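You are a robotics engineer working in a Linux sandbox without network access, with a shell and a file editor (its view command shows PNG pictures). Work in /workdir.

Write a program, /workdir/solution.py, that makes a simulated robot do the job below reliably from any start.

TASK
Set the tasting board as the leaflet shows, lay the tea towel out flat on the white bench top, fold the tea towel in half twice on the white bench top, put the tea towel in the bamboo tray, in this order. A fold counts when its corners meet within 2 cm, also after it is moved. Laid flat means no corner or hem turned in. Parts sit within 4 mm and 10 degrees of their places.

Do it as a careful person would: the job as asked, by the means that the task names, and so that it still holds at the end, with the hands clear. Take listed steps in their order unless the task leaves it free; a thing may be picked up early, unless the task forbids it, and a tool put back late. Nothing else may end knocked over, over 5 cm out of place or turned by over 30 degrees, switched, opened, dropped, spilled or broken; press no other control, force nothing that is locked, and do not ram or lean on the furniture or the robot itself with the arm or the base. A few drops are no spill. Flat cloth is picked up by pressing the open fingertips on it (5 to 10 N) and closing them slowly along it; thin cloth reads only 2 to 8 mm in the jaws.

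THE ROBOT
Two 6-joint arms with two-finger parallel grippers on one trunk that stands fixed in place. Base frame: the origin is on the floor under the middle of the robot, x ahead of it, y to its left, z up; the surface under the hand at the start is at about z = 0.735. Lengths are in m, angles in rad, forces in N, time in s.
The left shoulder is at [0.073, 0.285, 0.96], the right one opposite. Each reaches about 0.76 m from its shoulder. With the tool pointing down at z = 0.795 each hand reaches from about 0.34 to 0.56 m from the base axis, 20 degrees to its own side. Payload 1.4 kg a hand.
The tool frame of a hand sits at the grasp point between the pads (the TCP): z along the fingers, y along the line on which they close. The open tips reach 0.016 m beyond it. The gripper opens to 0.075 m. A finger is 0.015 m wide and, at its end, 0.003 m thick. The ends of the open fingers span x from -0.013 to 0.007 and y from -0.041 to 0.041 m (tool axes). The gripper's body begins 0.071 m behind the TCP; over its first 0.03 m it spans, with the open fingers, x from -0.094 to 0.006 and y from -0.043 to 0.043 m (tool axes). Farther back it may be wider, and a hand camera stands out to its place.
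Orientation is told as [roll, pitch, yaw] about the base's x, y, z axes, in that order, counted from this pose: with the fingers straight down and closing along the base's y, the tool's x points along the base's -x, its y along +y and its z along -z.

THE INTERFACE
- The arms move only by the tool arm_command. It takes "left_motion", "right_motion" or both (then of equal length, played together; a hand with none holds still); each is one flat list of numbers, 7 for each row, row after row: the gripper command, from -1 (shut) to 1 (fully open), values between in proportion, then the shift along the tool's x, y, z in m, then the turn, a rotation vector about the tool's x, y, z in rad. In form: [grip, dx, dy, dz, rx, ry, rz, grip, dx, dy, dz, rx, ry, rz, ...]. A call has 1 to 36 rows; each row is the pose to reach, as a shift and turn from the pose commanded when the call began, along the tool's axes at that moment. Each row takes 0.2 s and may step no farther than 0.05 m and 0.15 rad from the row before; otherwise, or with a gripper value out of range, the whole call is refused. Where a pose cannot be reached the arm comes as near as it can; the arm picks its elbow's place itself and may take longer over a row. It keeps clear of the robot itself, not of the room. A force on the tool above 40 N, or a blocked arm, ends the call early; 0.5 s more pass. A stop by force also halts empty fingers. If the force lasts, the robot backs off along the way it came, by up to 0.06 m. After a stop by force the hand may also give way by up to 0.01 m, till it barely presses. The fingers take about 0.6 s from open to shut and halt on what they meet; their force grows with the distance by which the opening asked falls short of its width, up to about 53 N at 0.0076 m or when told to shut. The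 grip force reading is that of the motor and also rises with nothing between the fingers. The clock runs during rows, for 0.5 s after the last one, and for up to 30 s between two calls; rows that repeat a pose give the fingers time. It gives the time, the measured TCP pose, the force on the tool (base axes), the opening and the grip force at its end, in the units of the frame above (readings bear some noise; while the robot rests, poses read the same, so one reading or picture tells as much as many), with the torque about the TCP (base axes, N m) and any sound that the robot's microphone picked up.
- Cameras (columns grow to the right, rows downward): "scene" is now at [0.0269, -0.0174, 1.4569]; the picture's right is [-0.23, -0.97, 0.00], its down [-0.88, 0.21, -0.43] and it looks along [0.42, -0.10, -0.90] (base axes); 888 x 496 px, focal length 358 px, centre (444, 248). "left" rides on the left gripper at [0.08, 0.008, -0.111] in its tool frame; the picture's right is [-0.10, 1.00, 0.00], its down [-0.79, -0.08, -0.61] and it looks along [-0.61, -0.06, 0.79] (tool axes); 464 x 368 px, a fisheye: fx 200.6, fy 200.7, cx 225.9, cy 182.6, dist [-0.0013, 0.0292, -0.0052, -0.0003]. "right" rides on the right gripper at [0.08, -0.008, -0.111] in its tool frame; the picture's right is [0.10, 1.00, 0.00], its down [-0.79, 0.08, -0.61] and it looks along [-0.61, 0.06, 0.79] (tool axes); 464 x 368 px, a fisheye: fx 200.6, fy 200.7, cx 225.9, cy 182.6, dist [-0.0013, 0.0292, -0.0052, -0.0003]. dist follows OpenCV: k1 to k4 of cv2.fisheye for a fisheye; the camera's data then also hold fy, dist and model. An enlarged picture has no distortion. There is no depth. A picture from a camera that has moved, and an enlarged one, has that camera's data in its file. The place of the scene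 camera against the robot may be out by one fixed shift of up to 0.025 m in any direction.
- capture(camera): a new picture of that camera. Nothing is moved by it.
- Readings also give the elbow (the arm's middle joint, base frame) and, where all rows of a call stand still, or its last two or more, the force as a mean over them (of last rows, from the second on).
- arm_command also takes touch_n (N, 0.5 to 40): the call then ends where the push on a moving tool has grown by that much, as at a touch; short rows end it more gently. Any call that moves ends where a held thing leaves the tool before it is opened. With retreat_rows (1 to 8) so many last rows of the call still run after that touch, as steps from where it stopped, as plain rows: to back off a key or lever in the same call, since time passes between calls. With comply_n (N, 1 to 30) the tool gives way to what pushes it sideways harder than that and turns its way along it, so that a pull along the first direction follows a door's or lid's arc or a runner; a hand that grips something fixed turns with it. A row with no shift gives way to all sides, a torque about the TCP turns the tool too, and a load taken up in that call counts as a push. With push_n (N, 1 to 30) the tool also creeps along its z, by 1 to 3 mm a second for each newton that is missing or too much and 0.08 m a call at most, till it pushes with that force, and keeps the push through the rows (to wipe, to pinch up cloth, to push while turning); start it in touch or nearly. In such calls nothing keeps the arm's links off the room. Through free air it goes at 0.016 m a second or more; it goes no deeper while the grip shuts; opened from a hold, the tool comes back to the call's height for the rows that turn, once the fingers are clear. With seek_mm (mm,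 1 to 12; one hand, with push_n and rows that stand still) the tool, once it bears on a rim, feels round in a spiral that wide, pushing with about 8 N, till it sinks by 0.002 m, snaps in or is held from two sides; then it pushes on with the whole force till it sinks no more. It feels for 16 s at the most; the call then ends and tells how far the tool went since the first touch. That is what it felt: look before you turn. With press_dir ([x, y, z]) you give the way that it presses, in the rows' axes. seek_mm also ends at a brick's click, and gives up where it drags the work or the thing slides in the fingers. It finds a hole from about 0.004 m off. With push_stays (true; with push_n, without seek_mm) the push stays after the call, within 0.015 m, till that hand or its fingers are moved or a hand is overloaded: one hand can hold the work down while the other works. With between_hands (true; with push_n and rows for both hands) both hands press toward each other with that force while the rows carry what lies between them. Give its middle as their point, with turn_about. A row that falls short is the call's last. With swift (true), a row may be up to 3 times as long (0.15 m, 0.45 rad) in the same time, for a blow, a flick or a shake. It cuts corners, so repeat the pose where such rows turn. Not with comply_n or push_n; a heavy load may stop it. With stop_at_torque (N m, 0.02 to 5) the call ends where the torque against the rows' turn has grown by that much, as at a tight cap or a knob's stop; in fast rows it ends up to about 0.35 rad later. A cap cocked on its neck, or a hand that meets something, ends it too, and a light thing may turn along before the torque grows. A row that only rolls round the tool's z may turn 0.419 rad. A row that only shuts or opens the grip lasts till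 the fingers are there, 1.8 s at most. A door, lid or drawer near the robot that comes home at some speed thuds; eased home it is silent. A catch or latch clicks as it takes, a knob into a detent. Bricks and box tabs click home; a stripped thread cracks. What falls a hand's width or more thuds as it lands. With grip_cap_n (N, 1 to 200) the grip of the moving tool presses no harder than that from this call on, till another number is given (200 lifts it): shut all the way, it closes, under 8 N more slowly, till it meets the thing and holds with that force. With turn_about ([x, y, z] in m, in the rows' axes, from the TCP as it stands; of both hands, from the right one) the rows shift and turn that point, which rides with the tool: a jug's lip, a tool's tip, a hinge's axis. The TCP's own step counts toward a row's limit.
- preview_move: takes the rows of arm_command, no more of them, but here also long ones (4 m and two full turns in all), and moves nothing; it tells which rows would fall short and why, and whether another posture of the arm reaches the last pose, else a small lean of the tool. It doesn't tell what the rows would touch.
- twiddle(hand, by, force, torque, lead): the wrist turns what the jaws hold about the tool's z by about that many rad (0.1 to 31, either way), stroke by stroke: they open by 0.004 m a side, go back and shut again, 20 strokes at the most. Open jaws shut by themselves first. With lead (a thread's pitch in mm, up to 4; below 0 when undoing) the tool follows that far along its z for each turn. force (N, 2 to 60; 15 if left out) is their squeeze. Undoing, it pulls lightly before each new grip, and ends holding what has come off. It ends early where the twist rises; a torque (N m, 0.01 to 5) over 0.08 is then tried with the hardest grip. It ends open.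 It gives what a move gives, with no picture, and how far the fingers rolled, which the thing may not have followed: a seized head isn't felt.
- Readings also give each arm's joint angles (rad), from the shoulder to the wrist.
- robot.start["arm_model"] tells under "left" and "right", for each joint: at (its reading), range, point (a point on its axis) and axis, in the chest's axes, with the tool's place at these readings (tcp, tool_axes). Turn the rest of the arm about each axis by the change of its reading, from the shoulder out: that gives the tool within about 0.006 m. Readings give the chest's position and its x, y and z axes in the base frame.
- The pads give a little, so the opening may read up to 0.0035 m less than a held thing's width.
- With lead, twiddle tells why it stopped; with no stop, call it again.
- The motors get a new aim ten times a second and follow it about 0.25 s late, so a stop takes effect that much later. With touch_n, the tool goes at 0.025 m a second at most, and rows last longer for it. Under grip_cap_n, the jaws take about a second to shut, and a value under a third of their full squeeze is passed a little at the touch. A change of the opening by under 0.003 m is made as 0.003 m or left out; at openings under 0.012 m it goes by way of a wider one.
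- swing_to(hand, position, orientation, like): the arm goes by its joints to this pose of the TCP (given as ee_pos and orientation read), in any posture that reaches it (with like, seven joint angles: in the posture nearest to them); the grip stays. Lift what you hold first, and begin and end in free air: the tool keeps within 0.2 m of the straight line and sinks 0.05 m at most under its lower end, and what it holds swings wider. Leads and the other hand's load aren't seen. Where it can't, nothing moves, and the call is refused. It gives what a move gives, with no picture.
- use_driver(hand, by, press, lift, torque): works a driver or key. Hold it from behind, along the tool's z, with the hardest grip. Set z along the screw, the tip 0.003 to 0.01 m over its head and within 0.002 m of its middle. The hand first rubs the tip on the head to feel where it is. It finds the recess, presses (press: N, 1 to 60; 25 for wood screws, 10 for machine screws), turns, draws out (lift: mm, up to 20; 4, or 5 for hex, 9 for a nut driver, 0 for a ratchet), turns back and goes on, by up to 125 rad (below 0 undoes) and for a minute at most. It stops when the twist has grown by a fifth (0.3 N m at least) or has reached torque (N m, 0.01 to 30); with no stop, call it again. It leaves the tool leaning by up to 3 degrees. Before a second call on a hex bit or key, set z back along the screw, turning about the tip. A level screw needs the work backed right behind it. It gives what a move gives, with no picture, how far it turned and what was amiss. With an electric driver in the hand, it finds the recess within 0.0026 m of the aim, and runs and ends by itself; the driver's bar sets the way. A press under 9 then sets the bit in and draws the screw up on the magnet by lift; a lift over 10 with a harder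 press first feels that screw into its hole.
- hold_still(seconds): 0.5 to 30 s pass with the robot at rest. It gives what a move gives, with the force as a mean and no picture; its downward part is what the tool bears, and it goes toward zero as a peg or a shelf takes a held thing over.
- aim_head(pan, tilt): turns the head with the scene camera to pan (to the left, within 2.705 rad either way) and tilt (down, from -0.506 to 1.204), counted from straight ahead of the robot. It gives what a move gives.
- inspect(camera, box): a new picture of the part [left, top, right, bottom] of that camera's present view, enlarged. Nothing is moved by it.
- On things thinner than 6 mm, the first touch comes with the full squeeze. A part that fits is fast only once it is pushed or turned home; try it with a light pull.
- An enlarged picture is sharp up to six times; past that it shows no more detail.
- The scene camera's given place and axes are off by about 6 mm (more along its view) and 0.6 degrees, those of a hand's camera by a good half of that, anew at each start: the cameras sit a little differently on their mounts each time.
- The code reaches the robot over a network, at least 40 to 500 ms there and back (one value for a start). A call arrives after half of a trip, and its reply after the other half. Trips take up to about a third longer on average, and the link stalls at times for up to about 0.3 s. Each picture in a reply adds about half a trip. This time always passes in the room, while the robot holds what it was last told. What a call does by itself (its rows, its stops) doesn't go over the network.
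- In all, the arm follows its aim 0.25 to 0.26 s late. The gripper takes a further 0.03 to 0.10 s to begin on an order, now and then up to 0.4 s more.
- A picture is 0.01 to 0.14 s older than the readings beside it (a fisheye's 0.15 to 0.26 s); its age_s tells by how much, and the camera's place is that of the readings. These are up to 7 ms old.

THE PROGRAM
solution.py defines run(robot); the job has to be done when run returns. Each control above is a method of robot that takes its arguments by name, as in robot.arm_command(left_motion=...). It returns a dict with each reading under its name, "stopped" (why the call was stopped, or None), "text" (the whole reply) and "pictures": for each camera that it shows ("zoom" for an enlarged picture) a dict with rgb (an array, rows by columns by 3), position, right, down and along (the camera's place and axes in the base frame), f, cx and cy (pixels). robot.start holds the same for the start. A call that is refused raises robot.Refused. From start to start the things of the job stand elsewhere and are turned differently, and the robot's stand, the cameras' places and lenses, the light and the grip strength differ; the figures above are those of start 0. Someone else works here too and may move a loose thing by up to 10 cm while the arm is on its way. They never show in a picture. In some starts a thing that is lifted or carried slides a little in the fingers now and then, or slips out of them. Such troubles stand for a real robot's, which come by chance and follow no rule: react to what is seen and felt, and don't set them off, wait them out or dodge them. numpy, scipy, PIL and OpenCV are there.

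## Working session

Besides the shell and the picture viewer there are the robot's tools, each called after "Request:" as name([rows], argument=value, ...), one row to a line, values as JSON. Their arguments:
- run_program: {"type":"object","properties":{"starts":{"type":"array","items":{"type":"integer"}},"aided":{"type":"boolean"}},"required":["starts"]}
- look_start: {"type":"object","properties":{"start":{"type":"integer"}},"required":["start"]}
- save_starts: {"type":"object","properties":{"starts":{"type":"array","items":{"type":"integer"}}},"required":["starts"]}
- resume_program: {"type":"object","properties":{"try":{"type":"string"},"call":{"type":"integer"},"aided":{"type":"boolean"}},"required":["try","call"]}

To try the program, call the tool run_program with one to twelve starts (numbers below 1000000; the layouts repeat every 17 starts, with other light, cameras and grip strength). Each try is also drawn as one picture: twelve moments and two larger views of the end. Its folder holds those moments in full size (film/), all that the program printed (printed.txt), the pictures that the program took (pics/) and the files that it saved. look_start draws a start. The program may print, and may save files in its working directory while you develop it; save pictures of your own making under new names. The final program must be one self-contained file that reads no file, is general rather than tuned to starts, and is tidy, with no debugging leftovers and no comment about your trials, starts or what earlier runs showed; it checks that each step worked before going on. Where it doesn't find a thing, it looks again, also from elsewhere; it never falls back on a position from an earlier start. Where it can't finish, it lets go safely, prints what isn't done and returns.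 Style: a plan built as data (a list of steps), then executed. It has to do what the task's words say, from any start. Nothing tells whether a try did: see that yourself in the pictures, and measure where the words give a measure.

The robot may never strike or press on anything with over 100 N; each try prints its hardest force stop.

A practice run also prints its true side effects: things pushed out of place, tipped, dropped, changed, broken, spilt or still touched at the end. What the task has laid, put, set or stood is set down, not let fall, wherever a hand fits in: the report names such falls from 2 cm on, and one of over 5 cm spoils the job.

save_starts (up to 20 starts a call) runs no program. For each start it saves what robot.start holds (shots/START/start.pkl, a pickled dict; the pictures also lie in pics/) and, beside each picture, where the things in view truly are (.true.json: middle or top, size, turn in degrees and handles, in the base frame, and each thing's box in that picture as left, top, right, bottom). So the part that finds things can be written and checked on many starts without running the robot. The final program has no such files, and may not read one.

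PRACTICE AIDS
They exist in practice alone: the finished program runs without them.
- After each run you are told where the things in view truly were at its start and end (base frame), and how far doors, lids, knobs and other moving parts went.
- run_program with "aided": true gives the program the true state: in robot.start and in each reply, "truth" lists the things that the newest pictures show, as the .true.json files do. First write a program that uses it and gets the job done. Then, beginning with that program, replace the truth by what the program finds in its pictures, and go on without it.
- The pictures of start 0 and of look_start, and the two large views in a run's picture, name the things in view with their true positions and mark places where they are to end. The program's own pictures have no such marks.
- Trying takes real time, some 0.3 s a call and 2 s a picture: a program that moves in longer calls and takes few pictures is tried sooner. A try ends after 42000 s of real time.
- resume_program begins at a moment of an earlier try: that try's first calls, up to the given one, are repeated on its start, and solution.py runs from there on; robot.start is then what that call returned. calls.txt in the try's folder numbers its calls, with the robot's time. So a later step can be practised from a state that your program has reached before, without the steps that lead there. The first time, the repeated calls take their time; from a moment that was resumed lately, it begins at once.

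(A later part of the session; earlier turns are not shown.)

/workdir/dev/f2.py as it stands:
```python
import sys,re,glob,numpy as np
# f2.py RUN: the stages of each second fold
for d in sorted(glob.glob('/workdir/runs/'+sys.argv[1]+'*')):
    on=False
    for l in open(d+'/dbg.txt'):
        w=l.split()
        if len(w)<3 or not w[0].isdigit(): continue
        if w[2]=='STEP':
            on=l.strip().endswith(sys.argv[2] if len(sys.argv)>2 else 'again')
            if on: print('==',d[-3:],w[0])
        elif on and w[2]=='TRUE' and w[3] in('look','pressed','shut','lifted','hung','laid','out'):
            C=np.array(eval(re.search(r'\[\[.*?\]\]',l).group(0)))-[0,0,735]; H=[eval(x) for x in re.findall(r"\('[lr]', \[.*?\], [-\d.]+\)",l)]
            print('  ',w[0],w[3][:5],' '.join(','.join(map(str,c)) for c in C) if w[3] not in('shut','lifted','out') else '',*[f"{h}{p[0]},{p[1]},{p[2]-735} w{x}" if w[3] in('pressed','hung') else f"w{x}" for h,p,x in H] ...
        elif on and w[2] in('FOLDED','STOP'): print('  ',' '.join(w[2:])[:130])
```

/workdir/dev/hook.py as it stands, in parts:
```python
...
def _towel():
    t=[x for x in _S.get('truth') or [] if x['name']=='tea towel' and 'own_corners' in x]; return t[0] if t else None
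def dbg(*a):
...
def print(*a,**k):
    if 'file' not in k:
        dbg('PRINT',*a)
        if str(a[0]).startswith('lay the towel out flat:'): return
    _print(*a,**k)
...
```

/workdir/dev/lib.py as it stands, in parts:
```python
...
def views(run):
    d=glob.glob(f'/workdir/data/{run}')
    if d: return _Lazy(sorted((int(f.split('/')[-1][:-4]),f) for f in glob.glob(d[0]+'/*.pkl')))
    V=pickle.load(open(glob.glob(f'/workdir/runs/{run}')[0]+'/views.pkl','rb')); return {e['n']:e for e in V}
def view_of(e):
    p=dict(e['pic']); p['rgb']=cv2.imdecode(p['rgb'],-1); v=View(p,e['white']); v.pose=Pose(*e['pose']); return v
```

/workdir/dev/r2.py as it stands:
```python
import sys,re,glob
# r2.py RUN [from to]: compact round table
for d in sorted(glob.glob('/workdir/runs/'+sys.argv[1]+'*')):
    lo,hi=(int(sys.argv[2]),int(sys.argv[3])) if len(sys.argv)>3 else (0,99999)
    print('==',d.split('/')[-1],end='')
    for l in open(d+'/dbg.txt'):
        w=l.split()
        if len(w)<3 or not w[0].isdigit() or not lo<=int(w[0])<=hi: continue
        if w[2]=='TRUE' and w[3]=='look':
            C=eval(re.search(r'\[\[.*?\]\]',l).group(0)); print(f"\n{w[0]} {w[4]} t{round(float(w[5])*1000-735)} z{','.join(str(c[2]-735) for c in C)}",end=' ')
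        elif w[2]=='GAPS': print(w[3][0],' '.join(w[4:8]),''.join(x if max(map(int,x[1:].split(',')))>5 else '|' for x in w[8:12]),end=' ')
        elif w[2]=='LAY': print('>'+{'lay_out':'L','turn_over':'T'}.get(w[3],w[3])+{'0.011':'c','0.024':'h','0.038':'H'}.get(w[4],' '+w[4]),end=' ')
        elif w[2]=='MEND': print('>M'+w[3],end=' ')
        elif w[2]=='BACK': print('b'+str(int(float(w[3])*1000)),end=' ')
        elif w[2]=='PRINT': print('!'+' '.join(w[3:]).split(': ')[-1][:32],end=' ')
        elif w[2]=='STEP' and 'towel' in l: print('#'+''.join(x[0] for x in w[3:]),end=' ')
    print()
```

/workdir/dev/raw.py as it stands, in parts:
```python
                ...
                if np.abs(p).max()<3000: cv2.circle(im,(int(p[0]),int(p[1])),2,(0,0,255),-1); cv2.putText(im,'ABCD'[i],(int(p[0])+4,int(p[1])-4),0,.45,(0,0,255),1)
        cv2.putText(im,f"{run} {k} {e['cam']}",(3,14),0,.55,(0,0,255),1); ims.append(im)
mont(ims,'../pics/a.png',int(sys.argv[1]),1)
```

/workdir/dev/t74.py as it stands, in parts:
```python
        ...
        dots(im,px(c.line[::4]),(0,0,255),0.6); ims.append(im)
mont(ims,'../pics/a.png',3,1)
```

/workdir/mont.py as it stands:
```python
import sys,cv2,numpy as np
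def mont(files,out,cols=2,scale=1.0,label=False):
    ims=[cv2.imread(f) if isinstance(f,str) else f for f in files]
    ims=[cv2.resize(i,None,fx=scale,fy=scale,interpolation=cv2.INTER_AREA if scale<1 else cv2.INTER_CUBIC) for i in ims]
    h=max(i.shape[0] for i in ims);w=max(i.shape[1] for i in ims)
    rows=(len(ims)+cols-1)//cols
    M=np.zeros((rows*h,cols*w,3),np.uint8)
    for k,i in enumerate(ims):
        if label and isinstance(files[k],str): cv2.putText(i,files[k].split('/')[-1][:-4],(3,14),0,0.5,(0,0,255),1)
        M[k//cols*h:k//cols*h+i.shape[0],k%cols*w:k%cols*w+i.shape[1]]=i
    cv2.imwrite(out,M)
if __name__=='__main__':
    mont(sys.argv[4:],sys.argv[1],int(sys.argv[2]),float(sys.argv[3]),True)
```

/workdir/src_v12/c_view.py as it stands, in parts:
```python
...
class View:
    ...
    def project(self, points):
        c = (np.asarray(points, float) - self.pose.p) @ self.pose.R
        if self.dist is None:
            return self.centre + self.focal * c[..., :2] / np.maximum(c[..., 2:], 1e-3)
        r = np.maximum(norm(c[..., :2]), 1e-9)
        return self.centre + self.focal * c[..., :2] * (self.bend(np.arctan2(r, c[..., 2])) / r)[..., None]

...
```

```bash
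cd /workdir/dev; python3 r2.py 064_start240 0 1100 | cut -c1-150; python3 r2.py 064_start244 0 1500| cut -c1-150;  python3 r2.py 064_start243 0 1500| cut -c1-150
```

```text
== 064_start240!the teapot doesn't go into its p #lttof 
396 0.31 t43 z1,1,1,1 >Lc 
429 0.52 t36 z1,1,2,1 >Lc 
468 0.95 t20 z1,1,2,1 F 12/9 4/3 1/1 19/13 ||||11,5,0 >M13 
494 0.96 t13 z1,1,2,1 F 12/9 2/3 0/1 12/13 |||| >M0 
513 0.97 t12 z1,1,1,1 F 11/6 3/4 1/1 13/13 |||| >M3 
532 0.97 t14 z1,1,1,1 F 8/6 3/4 0/1 29/20 |||0,0,7| >Th 
571 0.83 t34 z1,15,2,1 T 2/3 38/4 42/13 0/1 ||40,45,41|| >Lh 
614 0.97 t13 z1,13,1,1 F 2/4 2/3 9/8 2/4 |||| !spread 0.97 [ 1 13 1 1] n624 t13 #fttih 
628 0.97 t13 z1,13,1,1 
671 0.53 t14 z1,14,3,1 !fold_on 0.53 [ 7 23] n671 t1484 
674 0.53 t14 z1,14,3,1 !press_c 0.52 [ 7 23] n697 t1549 #tttl 
701 0.52 t14 z1,14,3,1 !turn_le 0.51 [ 7 24] n712 t1600 
716 0.51 t15 z1,15,3,1 #fttiha 
726 0.51 t15 z1,15,3,1 
781 0.26 t19 z1,1,8,2 !fold_ag 0.26 [29 30 31] n781 t18 
784 0.26 t19 z1,1,8,2 #tttttt 
793 0.26 t19 z1,1,8,2 !turn_to 0.26 [27 29 29] n804 t18 
808 0.26 t20 z1,1,8,3 #pttitt 
817 0.26 t20 z1,1,8,3 !put_in_ 0.25 [6 7 8] n838 t1993 #cttitt 
842 0.25 t25 z6,5,12,8 !check_t 0.25 [6 7 8] n842 t1998 #lttof 
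847 0.25 t25 z6,5,12,8 >shake True 
870 0.39 t30 z1,10,6,1 >Lc !the fingers didn't get a good ho 
901 0.4 t28 z1,11,2,1 >Lc 
936 0.38 t32 z1,9,1,1 >Lc 
975 0.49 t30 z1,9,1,1 >Lc 
1006 0.45 t33 z3,11,1,1 >Lc 
1043 0.45 t37 z2,9,1,18 >Lc 
1088 0.4 t36 z4,3,5,19 >Lc 
== 064_start244!the hand's camera doesn't show t #lttof 
296 0.31 t46 z1,1,1,1 >Lc 
336 0.44 t31 z13,1,1,1 >Lc 
374 0.72 t41 z2,1,1,1 >Lc 
412 0.94 t20 z1,2,1,2 F 2/2 18/15 5/2 18/11 ||||7,2,0 >M1 
438 0.97 t17 z1,2,2,2 F 2/3 2/4 5/2 8/5 |||| !spread 0.97 [1 2 2 2] n448 t1021 #fttih 
452 0.97 t17 z1,2,2,2 
493 0.5 t10 z2,6,2,1 !fold_on 0.5 [2 5] n493 t1182 
496 0.5 t10 z2,6,2,1 !press_c 0.5 [2 4] n519 t1235 #tttl 
523 0.5 t10 z2,6,2,1 !turn_le 0.51 [2 4] n534 t1284 
538 0.51 t10 z2,7,3,1 #fttiha 
548 0.51 t10 z2,7,3,1 
596 0.26 t30 z1,1,1,1 !fold_ag 0.26 [22 24 29] n596 t15 
599 0.26 t30 z1,1,1,1 #tttttt 
608 0.26 t30 z1,1,1,1 !turn_to 0.26 [24 25 30] n619 t16 
623 0.26 t29 z1,1,1,1 #pttitt 
632 0.26 t29 z1,1,1,1 !put_in_ 0.25 [18 19 20] n653 t17 #cttitt 
657 0.25 t36 z7,5,5,6 !check_t 0.25 [18 19 20] n657 t17 #lttof 
662 0.25 t36 z7,5,5,6 >shake True 
685 0.35 t62 z2,1,1,1 >Lc 
720 0.38 t39 z1,7,1,1 >Lc 
758 0.91 t17 z1,8,1,1 F 42/20 10/9 1/3 15/4 |||1,3,12|4,3,7 >M12 
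777 0.92 t15 z1,8,1,1 F 48/24 12/9 3/3 4/4 |||1,0,10|1,6,11 >M15 
800 0.91 t15 z1,8,1,1 F 47/25 14/10 2/3 5/3 |||1,2,12|1,3,9 >M0 
821 0.91 t21 z1,9,1,1 F 59/25 10/8 1/3 5/3 |15,0,0||2,4,8|1,3,12 >Lc 
857 0.99 t20 z1,17,1,20 F 0/2 18/12 7/5 8/11 |||| >M1 
882 0.96 t19 z1,18,1,19 F 0/2 14/14 7/4 9/12 |||| >M3 
901 0.96 t19 z1,6,1,19 F 2/2 14/15 9/4 12/9 |||| >Th 
938 0.83 t16 z8,8,3,1 T 10/9 41/2 39/6 6/6 ||43,44,42|| >Lh 
977 0.98 t12 z8,1,5,1 F 19/24 0/2 9/10 4/5 |||| >M0 
996 0.96 t12 z8,1,5,1 F 27/26 0/2 11/10 5/5 |||| >M2 
1017 0.96 t12 z8,1,5,1 F 25/25 2/2 5/6 7/5 |||| >Th 
1048 0.83 t19 z13,7,1,2 T 0/2 38/11 46/2 2/4 ||42,45,45|| >Lh 
1087 0.97 t20 z1,6,1,20 F 1/4 13/14 3/2 2/6 ||||3,5,7 >M1 
1106 0.97 t16 z1,6,1,14 F 1/4 8/6 3/2 2/6 ||||2,5,6 !spread 0.97 [ 1 6 1 14] n1116 t3 #fttih 
1120 0.97 t16 z1,6,1,14 
1156 0.51 t22 z1,1,3,22 !fold_on 0.51 [17 29] n1156 t3119 
1159 0.51 t22 z1,1,3,22 !press_c 0.52 [17 30] n1182 t3166 #tttl 
1186 0.52 t22 z1,1,3,22 !turn_le 0.51 [17 30] n1197 t3203 
1201 0.51 t22 z1,1,3,22 #fttiha 
1211 0.51 t22 z1,1,3,22 
1255 0.27 t24 z3,4,7,24 !fold_ag 0.27 [32 32 38] n1255 t3 
1258 0.27 t24 z3,4,7,24 #tttttt 
1267 0.27 t24 z3,4,7,24 !turn_to 0.27 [33 33 39] n1280 t3 
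1284 0.27 t25 z3,4,7,25 #pttitt 
1293 0.27 t25 z3,4,7,25 !put_in_ 0.25 [36 38 41] n1314 t3 #cttitt 
1318 0.25 t34 z7,9,13,29 !the corners of the folded towel  !check_t FAILED 0.25 [36 37 41] n #lttof 
1321 0.25 t34 z7,9,13,29 >shake True 
1344 0.27 t31 z7,1,1,31 >shake False 
1366 0.31 t45 z3,1,1,22 >Lc 
1404 0.42 t36 z11,2,1,23 >Lc 
1442 0.73 t31 z1,7,1,13 >Lc !the fingers didn't get a good ho 
1476 0.72 t33 z1,5,1,17 >Lc !the fingers didn't get a good ho 
== 064_start243#lttof 
284 0.3 t48 z1,1,1,1 >shake False 
306 0.38 t49 z1,1,10,2 >Lc 
347 0.6 t29 z10,1,1,1 >Lc 
383 0.75 t23 z1,1,1,1 >Lc !the fingers didn't get a good ho 
417 0.76 t23 z1,1,1,1 F 46/14 110/28 28/19 2/2 |6,3,47|73,28,5|| >Lc 
452 0.85 t19 z6,1,1,1 F 78/21 0/2 33/28 21/16 |21,5,0|||20,12,31 >Lc !the fingers didn't get a good ho 
483 0.88 t17 z9,1,2,1 F 75/33 4/5 39/28 10/9 |16,1,0|||11,3,15 >Lc 
516 0.83 t18 z7,1,1,12 F 42/28 37/11 44/3 1/3 |7,0,3|26,29,32|| >M9 
519 0.83 t18 z7,1,1,12 F 42/29 37/11 44/3 0/2 |7,0,3|26,29,32|| >M8 
522 0.83 t18 z7,1,1,12 F 42/29 37/11 44/3 0/2 |7,0,3|26,29,32|| >M7 
525 0.83 t18 z7,1,1,12 F 42/28 37/11 44/3 0/2 |7,0,3|26,29,32|| >M0 
544 0.82 t18 z7,1,1,12 F 59/18 15/12 11/3 32/2 |15,0,0|||33,27,31 >TH 
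583 0.82 t29 z10,13,15,29 T 8/5 57/20 38/2 27/20 ||43,43,41|| >M3 
630 0.82 t18 z10,13,15,3 T 10/6 58/20 37/1 14/4 ||43,44,40|| >Lh 
693 0.95 t15 z4,1,2,3 F 0/2 8/13 0/2 20/2 ||||14,7,1 >M13 
696 0.95 t15 z4,1,2,3 F 0/2 9/13 0/2 20/2 ||||14,7,1 >M1 
722 0.94 t16 z4,1,2,3 F 0/2 17/5 1/2 20/2 ||||12,7,1 >Th 
757 0.8 t22 z2,6,4,3 T 6/5 55/1 37/12 2/1 ||57,52,42|| >Lh 
819 0.89 t23 z1,3,1,1 F 43/16 2/4 7/3 12/5 ||||20,32,30 >M14 
822 0.89 t23 z1,3,1,1 F 43/16 2/4 7/3 12/5 ||||20,32,30 >M15 
825 0.89 t23 z1,3,1,1 F 43/16 1/4 7/3 12/5 ||||20,32,30 >M13 
828 0.89 t23 z1,3,1,1 F 43/16 1/4 7/3 12/4 ||||20,32,30 >M0 
849 0.91 t16 z1,3,1,1 F 23/13 4/5 9/3 17/4 ||||19,19,9 >M14 
852 0.91 t16 z1,3,1,1 F 22/13 4/5 9/3 17/4 ||||19,18,9 >Th 
887 0.74 t18 z3,4,5,3 T 3/3 63/2 72/3 4/2 ||68,71,69|| >Lh 
926 0.96 t19 z15,19,4,3 F 0/2 6/11 1/5 2/6 |||| >M1 
947 0.99 t15 z15,1,4,3 F 0/2 36/12 0/5 1/5 |||| >Th 
984 0.8 t19 z1,3,6,3 T 9/5 42/2 53/7 2/3 ||47,50,51|| >Lh 
1019 0.92 t11 z1,1,2,1 F 10/13 13/5 20/2 0/3 ||13,15,16|| >M9 
1022 0.92 t11 z1,1,2,1 F 10/13 13/5 20/2 0/3 ||13,15,16|| >M8 
1025 0.92 t11 z1,1,2,1 F 10/13 13/5 20/2 0/3 ||13,15,16|| >M7 
1028 0.92 t11 z1,1,2,1 F 10/13 13/5 20/2 0/3 ||13,15,16|| >M0 
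1047 0.92 t14 z1,1,2,1 F 16/5 2/4 4/2 15/3 ||||15,16,16 >M14 
1050 0.92 t14 z1,1,2,1 F 16/6 2/4 4/2 15/3 ||||15,16,16 >M15 
1053 0.92 t14 z1,1,2,1 F 16/6 2/4 3/2 15/3 ||||16,16,16 >M13 
1056 0.92 t14 z1,1,2,1 F 16/6 2/4 3/2 15/3 ||||16,17,16 >Th 
1095 0.75 t20 z2,10,6,2 T 3/3 62/6 55/4 3/2 ||72,73,72|| >Lh 
1128 0.92 t14 z12,3,5,1 F 2/3 13/10 0/5 12/2 ||||10,6,1 !spread 0.92 [12 3 5 1] n1138 t28 #fttih 
1142 0.92 t14 z12,3,5,1 
1180 0.5 t17 z15,5,2,1 !fold_on 0.5 [16 16] n1180 t2966 
1183 0.5 t17 z15,5,2,1 !press_c 0.5 [16 16] n1205 t3007 #tttl 
1209 0.5 t17 z15,5,2,1 !turn_le 0.51 [16 17] n1220 t3044 
1224 0.51 t16 z15,5,2,1 #fttiha 
1234 0.51 t16 z15,5,2,1 
1281 0.24 t42 z9,5,5,2 !fold_ag 0.24 [19 32 33] n1281 t3 
1284 0.24 t42 z9,5,5,2 #tttttt 
1293 0.24 t42 z9,5,5,2 !turn_to 0.25 [18 32 33] n1304 t3 
1308 0.25 t42 z11,4,4,1 #pttitt 
1317 0.25 t42 z11,4,4,1 !the fingers didn't get round the 
1342 0.24 t43 z9,4,4,1 !put_in_ 0.26 [32 40 57] n1364 t3 #cttitt 
1368 0.26 t39 z8,6,5,5 !check_t 0.26 [32 40 57] n1368 t3 #lttof 
1373 0.26 t39 z8,6,5,5 >shake True 
1395 0.38 t47 z1,2,1,1 >Lc 
1440 0.47 t22 z3,1,1,12 >Lc 
1475 0.47 t26 z3,5,1,1 >Lc 
```

```bash
cd /workdir/dev; for s in 240 241 244 245; do python3 f2.py 064_start$s | cut -c1-170; done
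```

```text
== 240 722
   726 look 342,102,1 357,90,15 616,-12,3 610,-9,1
   FOLDED 1 [0.301 0.148 0.295 0.148] [0.302 0.15 0.302 0.15 ] [0.004 0.001 0.005 0.005] 0.5193
   754 press 342,102,1 357,90,15 616,-12,3 610,-9,1 l478,40,2 w66.7 r432,-64,2 w39.0
   STOP stopped in row 12 (left hand): the held thing left the tool; the commanded pose ('l', [0.478, 0.041, 0.756], [2.7, -0.7, 0.1]
   762 shut  w3.9 w4.3   763 lifte  w3.9 w4.3   768 hung 475,49,25 449,46,45 498,34,27 486,40,23 l476,38,142 w3.9 r437,-63,159 w4.3
   771 laid 0.48,0.73,-735.49 0.48,-0.73,-735.49 w3.9 w4.3
   774 out  w13.7 w14.0   781 look 525,62,1 498,51,1 526,62,8 526,63,2
   784 look 525,62,1 498,51,1 526,62,8 526,63,2
== 241 693
   697 look 324,-41,2 328,-40,1 611,20,9 610,15,10
   FOLDED 1 [0.297 0.147 0.299 0.146] [0.15 0.3 0.15 0.3 ] [0.001 0.001 0.001 0.003] 0.5178
   726 press 323,-40,2 328,-39,1 610,20,9 609,15,10 l444,111,2 w38.7 r465,1,2 w65.9
   733 shut  w3.4 w3.5   734 lifte  w3.4 w3.5   739 hung 451,-3,29 456,-3,25 461,1,26 495,0,46 l444,110,161 w3.4 r464,7,147 w3.5
   742 laid 0.53,-0.67,-735.52 0.53,0.68,-735.5 w3.4 w3.5
   745 out  w13.6 w13.8   750 look 497,-42,1 502,-46,3 506,-48,10 488,-55,12
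   753 look 497,-42,1 502,-46,3 506,-48,10 488,-55,12
== 241 1654
   1658 look 581,160,16 414,-76,2 409,-79,1 585,152,1
   FOLDED 1 [0.293 0.15 0.299 0.147] [0.152 0.302 0.152 0.302] [0.001 0.001 0.005 0.006] 0.5163
   1661 look 581,160,16 414,-76,2 409,-79,1 585,152,1
   FOLDED 1 [0.293 0.15 0.299 0.147] [0.152 0.302 0.152 0.302] [0. 0.001 0.005 0.006] 0.5162
   1670 press 581,160,16 414,-76,2 409,-79,1 585,152,1 l439,73,2 w74.4
   1678 look 596,125,16 381,-70,2 376,-72,1 598,117,1
   FOLDED 1 [0.289 0.148 0.301 0.147] [0.152 0.303 0.152 0.303] [0. 0.001 0.007 0.006] 0.5099
   1681 look 596,125,16 381,-70,2 376,-72,1 598,117,1
   FOLDED 1 [0.289 0.148 0.301 0.146] [0.152 0.303 0.152 0.303] [0. 0. 0.007 0.005] 0.5099
   1690 press 596,125,16 381,-70,2 376,-72,1 598,117,1 l437,71,2 w74.6
   1698 look 596,125,16 381,-69,3 377,-72,1 598,117,1
   FOLDED 1 [0.289 0.148 0.301 0.146] [0.152 0.303 0.152 0.303] [0. 0. 0.007 0.006] 0.5111
   1701 look 596,125,16 381,-69,3 377,-72,1 598,117,1
   FOLDED 1 [0.29 0.148 0.3 0.146] [0.152 0.303 0.152 0.303] [0. 0. 0.007 0.006] 0.5111
   1710 press 596,125,16 381,-69,3 377,-72,1 598,117,1 l437,73,2 w74.6
== 241 1921
   1925 look 604,129,8 393,-71,3 391,-75,1 601,124,1
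   FOLDED 1 [0.298 0.149 0.299 0.147] [0.149 0.303 0.149 0.303] [0.001 0.003 0.005 0.003] 0.5192
   1928 look 604,129,8 393,-71,3 391,-75,1 601,124,1
   FOLDED 1 [0.298 0.148 0.299 0.147] [0.149 0.303 0.149 0.303] [0.001 0.003 0.005 0.004] 0.5192
   1937 press 604,129,8 393,-71,3 391,-75,1 601,124,1 l442,73,2 w74.7
   1945 look 608,98,7 362,-61,3 359,-64,1 603,94,1
   FOLDED 1 [0.286 0.147 0.301 0.148] [0.153 0.301 0.153 0.301] [0.001 0.002 0.009 0.007] 0.5072
   1948 look 608,98,7 362,-61,3 359,-64,1 603,94,1
   FOLDED 1 [0.286 0.147 0.301 0.147] [0.153 0.301 0.153 0.301] [0.001 0.003 0.009 0.007] 0.5072
   1957 press 608,98,7 362,-61,3 358,-64,1 603,94,1 l440,69,2 w74.9
   1965 look 606,88,7 351,-54,3 347,-57,1 602,85,1
   FOLDED 1 [0.281 0.146 0.301 0.147] [0.155 0.3 0.155 0.3 ] [0. 0.002 0.011 0.009] 0.4977
   1999 press 606,81,5 352,-58,3 349,-61,1 601,79,1 l420,113,2 w38.7 r472,19,2 w65.9
   STOP stopped in row 12 (right hand): the held thing left the tool; the commanded pose ('l', [0.419, 0.112, 0.757], [0.4, -1.0, 0.3
   2007 shut  w2.2 w3.8   2008 lifte  w2.2 w3.8   2013 hung 483,27,23 463,11,30 474,-2,21 468,15,21 l419,114,157 w2.2 r468,23,141 w3.8
   2016 laid 0.49,-0.71,-735.51 0.5,0.74,-735.46 w2.2 w3.8
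   2019 out  w14.6 w14.2   2026 look 557,-13,9 546,-28,1 559,-29,2 559,-16,5
   2029 look 557,-13,9 546,-28,1 559,-29,2 559,-16,5
== 241 3065
   3069 look 598,122,17 598,118,1 384,-79,4 388,-78,4
   FOLDED 1 [0.3 0.147 0.298 0.148] [0.15 0.306 0.15 0.306] [0.001 0.002 0.005 0.003] 0.5208
   3072 look 598,122,17 598,118,1 384,-79,4 388,-78,4
   FOLDED 1 [0.3 0.147 0.298 0.148] [0.15 0.306 0.15 0.306] [0.001 0.002 0.005 0.003] 0.5209
   3081 press 598,122,17 598,118,1 384,-79,4 388,-78,4 l439,65,2 w74.4
   3089 look 606,92,17 605,89,1 356,-66,4 360,-65,4
   FOLDED 1 [0.294 0.147 0.301 0.147] [0.152 0.305 0.152 0.305] [0. 0.002 0.007 0.005] 0.517
   3110 press 607,91,17 606,88,1 357,-66,4 360,-65,4 l415,113,2 w38.6 r476,19,2 w65.9
   3117 shut  w2.2 w4.5   3118 lifte  w2.2 w4.5   3123 hung 503,33,31 486,21,26 447,-12,30 440,-1,29 l416,115,163 w2.2 r475,20,144 w4.3
   3126 laid 0.49,-0.72,-735.49 0.54,0.67,-735.5 w2.2 w4.5
   3129 out  w13.8 w13.9   3134 look 514,-50,21 518,-52,5 515,-63,3 514,-50,1
   3137 look 514,-50,21 518,-52,5 515,-63,3 514,-50,1
== 244 544
   548 look 589,74,2 301,36,7 301,38,3 590,73,1
   FOLDED 1 [0.3 0.146 0.297 0.147] [0.148 0.304 0.148 0.304] [0.004 0.001 0.006 0.001] 0.5165
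   572 press 587,75,2 301,36,7 300,38,2 588,74,1 l445,35,2 w66.1 r457,-79,2 w38.7
   579 shut  w6.1 w3.9   580 lifte  w6.1 w3.9   585 hung 446,52,34 439,48,31 442,48,25 450,44,26 l448,32,147 w6.1 r454,-76,159 w3.9
   588 laid 0.5,0.73,-735.47 0.55,-0.67,-735.5 w4.6 w3.7
   591 out  w13.7 w14.5   596 look 541,20,1 519,23,1 541,14,1 547,14,1
   599 look 541,20,1 519,23,1 541,14,1 547,14,1
== 244 1207
   1211 look 303,22,1 314,35,1 601,73,3 581,61,22
   FOLDED 1 [0.294 0.141 0.303 0.149] [0.15 0.302 0.15 0.302] [0.005 0.001 0.001 0.012] 0.5118
   1231 press 303,22,1 314,35,1 601,73,3 581,61,22 l453,32,2 w66.0 r466,-79,2 w38.5
   1238 shut  w3.6 w3.2   1239 lifte  w3.6 w3.2   1244 hung 452,53,31 456,52,30 470,64,32 479,64,58 l452,26,149 w3.6 r463,-76,160 w3.2
   1247 laid 0.54,0.67,-735.51 0.54,-0.68,-735.5 w3.4 w3.0
   1250 out  w14.3 w14.1   1255 look 556,16,3 563,10,4 559,25,7 532,21,24
   1258 look 556,16,3 563,10,4 559,25,7 532,21,24
== 244 1782
   1786 look 305,36,4 308,34,1 597,74,1 585,67,22
   FOLDED 1 [0.296 0.147 0.3 0.147] [0.149 0.303 0.149 0.303] [0.002 0.001 0.008 0.001] 0.5167
   1806 press 304,35,4 307,33,1 596,74,1 584,67,22 l452,36,2 w65.8 r464,-79,2 w39.0
   1813 shut  w4.5 w3.7   1814 lifte  w4.5 w3.6   1819 hung 450,59,33 458,50,30 463,58,28 477,51,39 l454,31,149 w4.5 r466,-77,160 w3.6
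   1822 laid 0.54,0.67,-735.51 0.54,-0.67,-735.51 w4.5 w3.6
   1825 out  w13.9 w14.3   1830 look 553,22,1 563,13,4 562,18,6 552,10,25
   1833 look 553,22,1 563,13,4 562,18,6 552,10,25
== 244 2727
   2731 look 325,65,7 604,10,7 610,9,1 334,65,1
   FOLDED 1 [0.301 0.147 0.294 0.145] [0.302 0.148 0.302 0.148] [0.002 0.001 0.006 0.004] 0.5124
   2760 press 323,65,8 602,12,7 607,11,1 331,65,2 l463,13,2 w66.0 r437,-92,2 w39.0
   2767 shut  w3.7 w3.7   2768 lifte  w3.7 w3.7   2773 hung 438,49,43 481,37,38 471,40,28 457,40,32 l464,14,148 w3.7 r437,-90,162 w3.7
   2776 laid 0.5,0.73,-735.48 0.53,-0.68,-735.5 w3.7 w3.7
   2779 out  w14.5 w13.9   2784 look 565,24,1 568,18,11 574,22,5 572,19,1
   2787 look 565,24,1 568,18,11 574,22,5 572,19,1
== 245 1046
   1050 look 254,-35,7 536,10,4 542,9,4 255,-35,1
   FOLDED 1 [0.3 0.145 0.297 0.146] [0.149 0.302 0.149 0.302] [0.002 0.001 0.004 0.002] 0.5158
   1070 press 254,-35,7 536,10,4 542,9,4 255,-35,1 l415,-25,2 w66.6 r432,-138,2 w39.0
   STOP stopped in row 12 (left hand): the held thing left the tool; the commanded pose ('l', [0.417, -0.023, 0.758], [0.7, 0.3, 0.2]
   1078 shut  w4.2 w4.2   1079 lifte  w4.2 w4.2   1084 hung 374,-19,29 409,-9,33 396,-9,25 396,-17,25 l416,-28,144 w4.2 r431,-135,159 w4.2
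   1087 laid 0.49,0.72,-735.49 0.49,-0.73,-735.48 w4.5 w4.2
   1090 out  w14.4 w14.1   1097 look 354,226,10 386,215,5 365,197,5 374,221,6
   1100 look 354,226,10 386,215,5 365,197,5 374,221,6
== 245 2791
   2795 look 556,-40,1 542,-39,1 271,-7,1 271,-15,18
   FOLDED 1 [0.301 0.145 0.299 0.143] [0.304 0.147 0.304 0.147] [0.002 0.002 0.01 0.002] 0.5092
   2829 press 557,-39,1 543,-38,1 271,-8,1 271,-16,18 l429,-39,2 w66.6 r414,-145,2 w38.7
   2836 shut  w3.5 w3.8   2837 lifte  w3.5 w3.8   2842 hung 416,-26,33 414,-30,35 402,-22,30 375,-35,34 l429,-42,148 w3.5 r413,-143,162 w3.8
   2845 laid 0.49,0.72,-735.49 0.5,-0.73,-735.46 w3.5 w3.8
   2848 out  w13.4 w13.4   2853 look 473,18,11 471,17,10 474,17,9 459,-11,1
   2856 look 473,18,11 471,17,10 474,17,9 459,-11,1
```

```bash
cd /workdir/dev; for s in 240 241 243 244 245 247 248 249; do echo $s $(grep SIDE ../runs/064_start$s/dbg.txt | awk '{print $1":"$4":"$5}' | tr '\n' ' '); done; python3 - <<'E'
from lib import *
V=views('064_start244')
for k in V:
    if 590<k<660: print(k,V[k]['cam'],end='; ')
E
```

```text
240 720:turn_lengthwise:left 788:fold_again:left 812:turn_to_tray:right
241 691:turn_lengthwise:right 757:fold_again:right 781:turn_to_tray:right 1652:turn_lengthwise:right 1919:turn_lengthwise:right 2033:fold_again:right 2057:turn_to_tray:right 3063:turn_lengthwise:right 3141:fold_again:right 3165:turn_to_tray:right
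243 1228:turn_lengthwise:right 1288:fold_again:right 1312:turn_to_tray:right 2283:turn_lengthwise:right 2354:fold_again:right 2378:turn_to_tray:right
244 542:turn_lengthwise:left 603:fold_again:left 627:turn_to_tray:right 1205:turn_lengthwise:left 1262:fold_again:left 1288:turn_to_tray:right 1780:turn_lengthwise:left 1837:fold_again:left 1863:turn_to_tray:right 2725:turn_lengthwise:left 2791:fold_again:left 2817:turn_to_tray:right
245 1044:turn_lengthwise:left 1104:fold_again:left 2789:turn_lengthwise:left 2860:fold_again:left 2884:turn_to_tray:right
247 588:turn_lengthwise:left 645:fold_again:left 669:turn_to_tray:right
248 493:turn_lengthwise:right 553:fold_again:right 956:turn_lengthwise:right 1020:fold_again:right 1044:turn_to_tray:right 1738:turn_lengthwise:right 1806:fold_again:right 1830:turn_to_tray:right
249 1479:turn_lengthwise:right 1538:fold_again:right 1562:turn_to_tray:right 2194:turn_lengthwise:right 2251:fold_again:right 2275:turn_to_tray:right 2716:turn_lengthwise:right 2775:fold_again:right 2799:turn_to_tray:right 3417:turn_lengthwise:right 3481:fold_again:right 3507:turn_to_tray:right
594 scene; 595 scene; 596 scene; 597 scene; 598 scene; 599 scene; 603 left; 604 left; 606 scene; 607 scene; 608 scene; 612 right; 615 scene; 617 scene; 621 scene; 622 scene; 623 scene; 627 right; 628 right; 630 scene; 631 scene; 632 scene; 636 left; 639 left; 646 left; 655 scene; 656 scene; 657 scene; 658 scene; 659 scene; 
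```

```bash
cd /workdir/dev; cat > full.py <<'E'
from lib import *
# full.py cols W run:n,n  whole pictures with true corners
ims=[]; W=int(sys.argv[2])
for a in sys.argv[3:]:
    run,ns=a.split(':'); V=views(run+'*')
    for n in ns.split(','):
        k=min(V,key=lambda k:abs(k-int(n))); e=V[k]; v=view_of(e); im=np.clip(np.clip(v.rgb[...,::-1],0,9)**0.8*290,0,255).astype(np.uint8)
        s=W/im.shape[1]; im=cv2.resize(im,None,fx=s,fy=s,interpolation=cv2.INTER_AREA if s<1 else cv2.INTER_CUBIC)
        t=[x for x in e['truth'] or [] if x['name']=='tea towel' and 'own_corners' in x]
        if t:
            for i,p in enumerate(v.project(t[0]['own_corners'])*s):
                if np.abs(p).max()<3000: cv2.circle(im,(int(p[0]),int(p[1])),2,(0,0,255),-1); cv2.putText(im,'ABCD'[i],(int(p[0])+4,int(p[1])-4),0,.45,(0,0,255),1)
        H=int(W*0.8); im=im[max(0,(im.shape[0]-H)//2):][:H]; im=np.pad(im,((0,H-im.shape[0]),(0,0),(0,0)))
        cv2.putText(im,f"{run} {k} {e['cam']}",(3,14),0,.5,(0,0,255),1); ims.append(im)
mont(ims,'../pics/a.png',int(sys.argv[1]),1)
E
python3 full.py 4 390 064_start244:599,604,628,657 064_start240:784,789,813,842 064_start245:2856,2861,2885,2914
```

```text
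(no output)
```

View /workdir/pics/a.png

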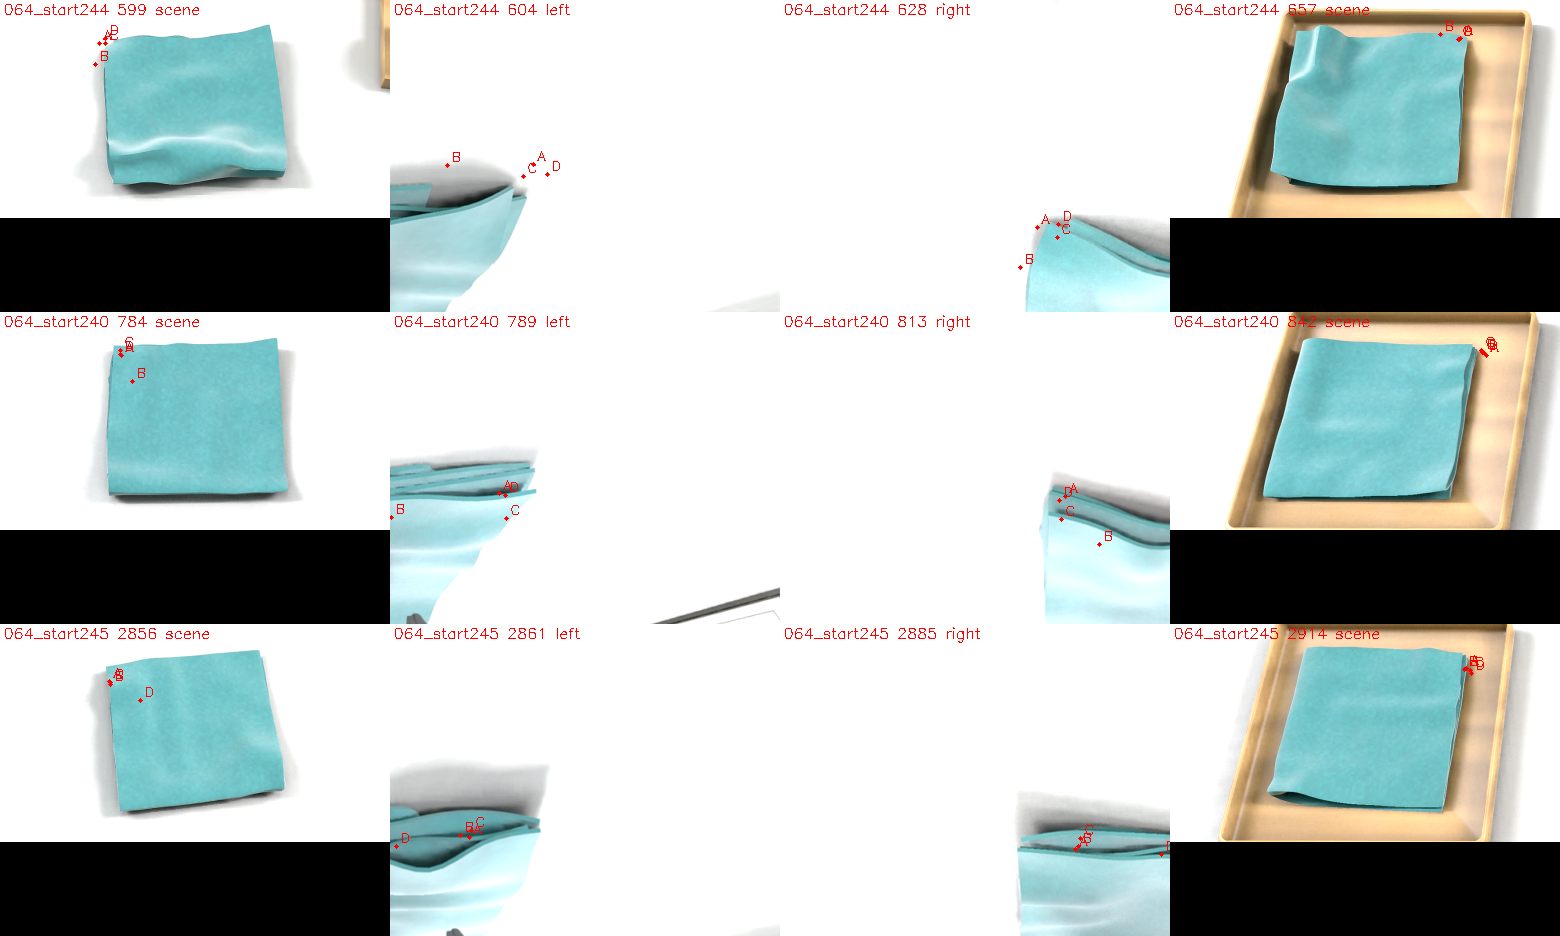

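```bash
cd /workdir/dev; for s in 242 243 247 248 249; do python3 f2.py 064_start$s | grep -v -E "FOLDED|STOP|laid|^ +[0-9]+ look|w74" | cut -c1-170; done
```

```text
== 242 1040
   1071 press 599,17,1 350,-96,1 343,-120,5 586,16,14 l405,70,2 w38.9 r462,-31,2 w65.9
   1079 shut  w1.9 w10.3   1092 look 599,5,1 338,-80,1 329,-102,7 584,4,12
   1117 press 596,-3,1 338,-80,1 328,-101,7 582,-2,13 l417,74,2 w38.9 r457,-28,2 w65.9
   1124 shut  w2.7 w4.3   1125 lifte  w2.7 w4.3   1130 hung 467,-40,27 459,-36,42 443,-67,44 492,-44,67 l416,72,162 w2.7 r453,-24,147 w4.3
   1136 out  w13.5 w13.8   1141 look 476,-107,21 466,-92,11 461,-110,1 442,-107,22
== 242 2519
== 243 1230
   1254 press 555,146,15 312,4,5 300,-7,2 551,139,1 l369,173,2 w38.9 r424,76,2 w66.2
   1262 shut  w2.2 w3.6   1263 lifte  w2.2 w3.6   1268 hung 450,94,30 411,66,45 441,73,30 435,83,23 l370,174,159 w2.2 r424,81,146 w3.6
   1274 out  w14.4 w14.4   1281 look 507,43,9 475,39,5 494,36,5 507,45,2
== 243 2285
   2323 press 550,53,1 547,52,5 258,26,1 267,24,1 l394,162,2 w38.5 r411,51,2 w67.0
   2330 shut  w4.0 w4.3   2331 lifte  w4.0 w4.3   2336 hung 418,43,26 422,44,31 405,39,30 407,43,28 l394,159,162 w4.0 r410,52,148 w4.3
   2342 out  w13.7 w13.7   2347 look 524,53,1 511,48,9 516,48,6 524,57,1
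== 247 590
   614 press 226,-11,1 241,-11,1 531,29,1 517,40,1 l388,6,2 w66.0 r408,-108,2 w39.0
   621 shut  w4.0 w3.0   622 lifte  w3.9 w2.0   627 hung 373,27,37 374,8,31 394,-6,18 377,33,51 l391,1,151 w4.0 r408,-107,162 w2.0
   633 out  w13.7 w13.7   638 look 475,25,1 488,9,2 505,-2,6 469,30,1
== 248 495
   519 press 542,-4,2 537,-1,1 245,-11,1 256,-5,21 l387,124,2 w38.8 r390,8,2 w66.6
   527 shut  w4.2 w4.0   528 lifte  w2.2 w4.0   533 hung 402,-13,31 398,-9,26 374,2,35 354,2,47 l386,120,160 w2.2 r387,11,147 w4.0
   539 out  w13.6 w14.2   546 look 482,12,2 495,20,1 495,54,1 476,49,1
== 248 958
   989 press 243,5,12 519,-26,12 526,-32,1 246,9,1 l392,121,2 w39.0 r381,8,2 w66.8
   996 shut  w3.0 w4.8   997 lifte  w3.0 w4.8   1002 hung 367,-11,37 411,-9,42 404,-13,28 384,-7,31 l391,119,162 w3.0 r380,11,148 w4.8
   1008 out  w13.8 w14.4   1013 look 515,-4,1 511,0,20 527,-3,6 522,2,3
== 248 1740
   1775 press 522,-40,3 237,19,1 236,17,2 513,-34,16 l398,119,2 w39.0 r379,4,2 w66.0
   1782 shut  w4.0 w4.2   1783 lifte  w4.0 w4.2   1788 hung 385,-17,30 379,0,24 377,-19,39 404,-17,51 l396,115,162 w4.0 r380,8,151 w4.2
   1794 out  w13.8 w13.8   1799 look 549,65,6 553,78,2 535,58,2 532,66,18
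== 249 1481
   1507 press 588,-77,6 574,-70,21 296,-70,2 299,-71,1 l443,56,2 w38.5 r440,-58,2 w65.9
   1514 shut  w3.3 w4.6   1515 lifte  w3.3 w4.6   1520 hung 449,-67,28 472,-59,37 432,-68,26 436,-66,24 l444,54,161 w3.3 r440,-55,146 w4.6
   1526 out  w13.6 w13.8   1531 look 537,-80,9 524,-68,24 531,-83,3 537,-79,3
== 249 2196
   2220 press 296,-63,1 301,-61,3 589,-85,8 584,-86,1 l446,55,2 w38.7 r441,-58,2 w65.7
   2227 shut  w2.4 w4.3   2228 lifte  w2.4 w4.3   2233 hung 435,-86,37 430,-77,40 453,-78,36 437,-79,38 l446,53,160 w2.4 r439,-53,150 w4.3
   2239 out  w13.9 w14.1   2244 look 528,-94,7 520,-94,5 529,-88,12 530,-88,6
== 249 2718
   2744 press 598,22,16 595,19,5 346,-118,1 346,-110,15 l405,70,2 w39.0 r461,-32,2 w65.7
   2751 shut  w1.9 w4.6   2752 lifte  w1.9 w4.6   2757 hung 481,-17,32 476,-18,29 479,-48,22 448,-51,29 l408,67,162 w1.9 r461,-30,145 w4.5
   2763 out  w13.6 w14.0   2768 look 541,-76,19 546,-72,12 549,-98,1 534,-96,1
== 249 3419
   3447 press 297,-60,1 585,-94,1 594,-89,6 313,-58,3 l454,55,2 w39.0 r442,-59,2 w66.5
   3455 shut  w3.9 w3.5   3456 lifte  w3.7 w3.5   3461 hung 441,-60,8 442,-70,23 459,-76,27 436,-67,32 l451,52,157 w3.7 r441,-56,144 w3.5
   3467 out  w14.2 w13.5   3474 look 507,-97,5 490,-111,2 490,-112,6 487,-106,4
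```

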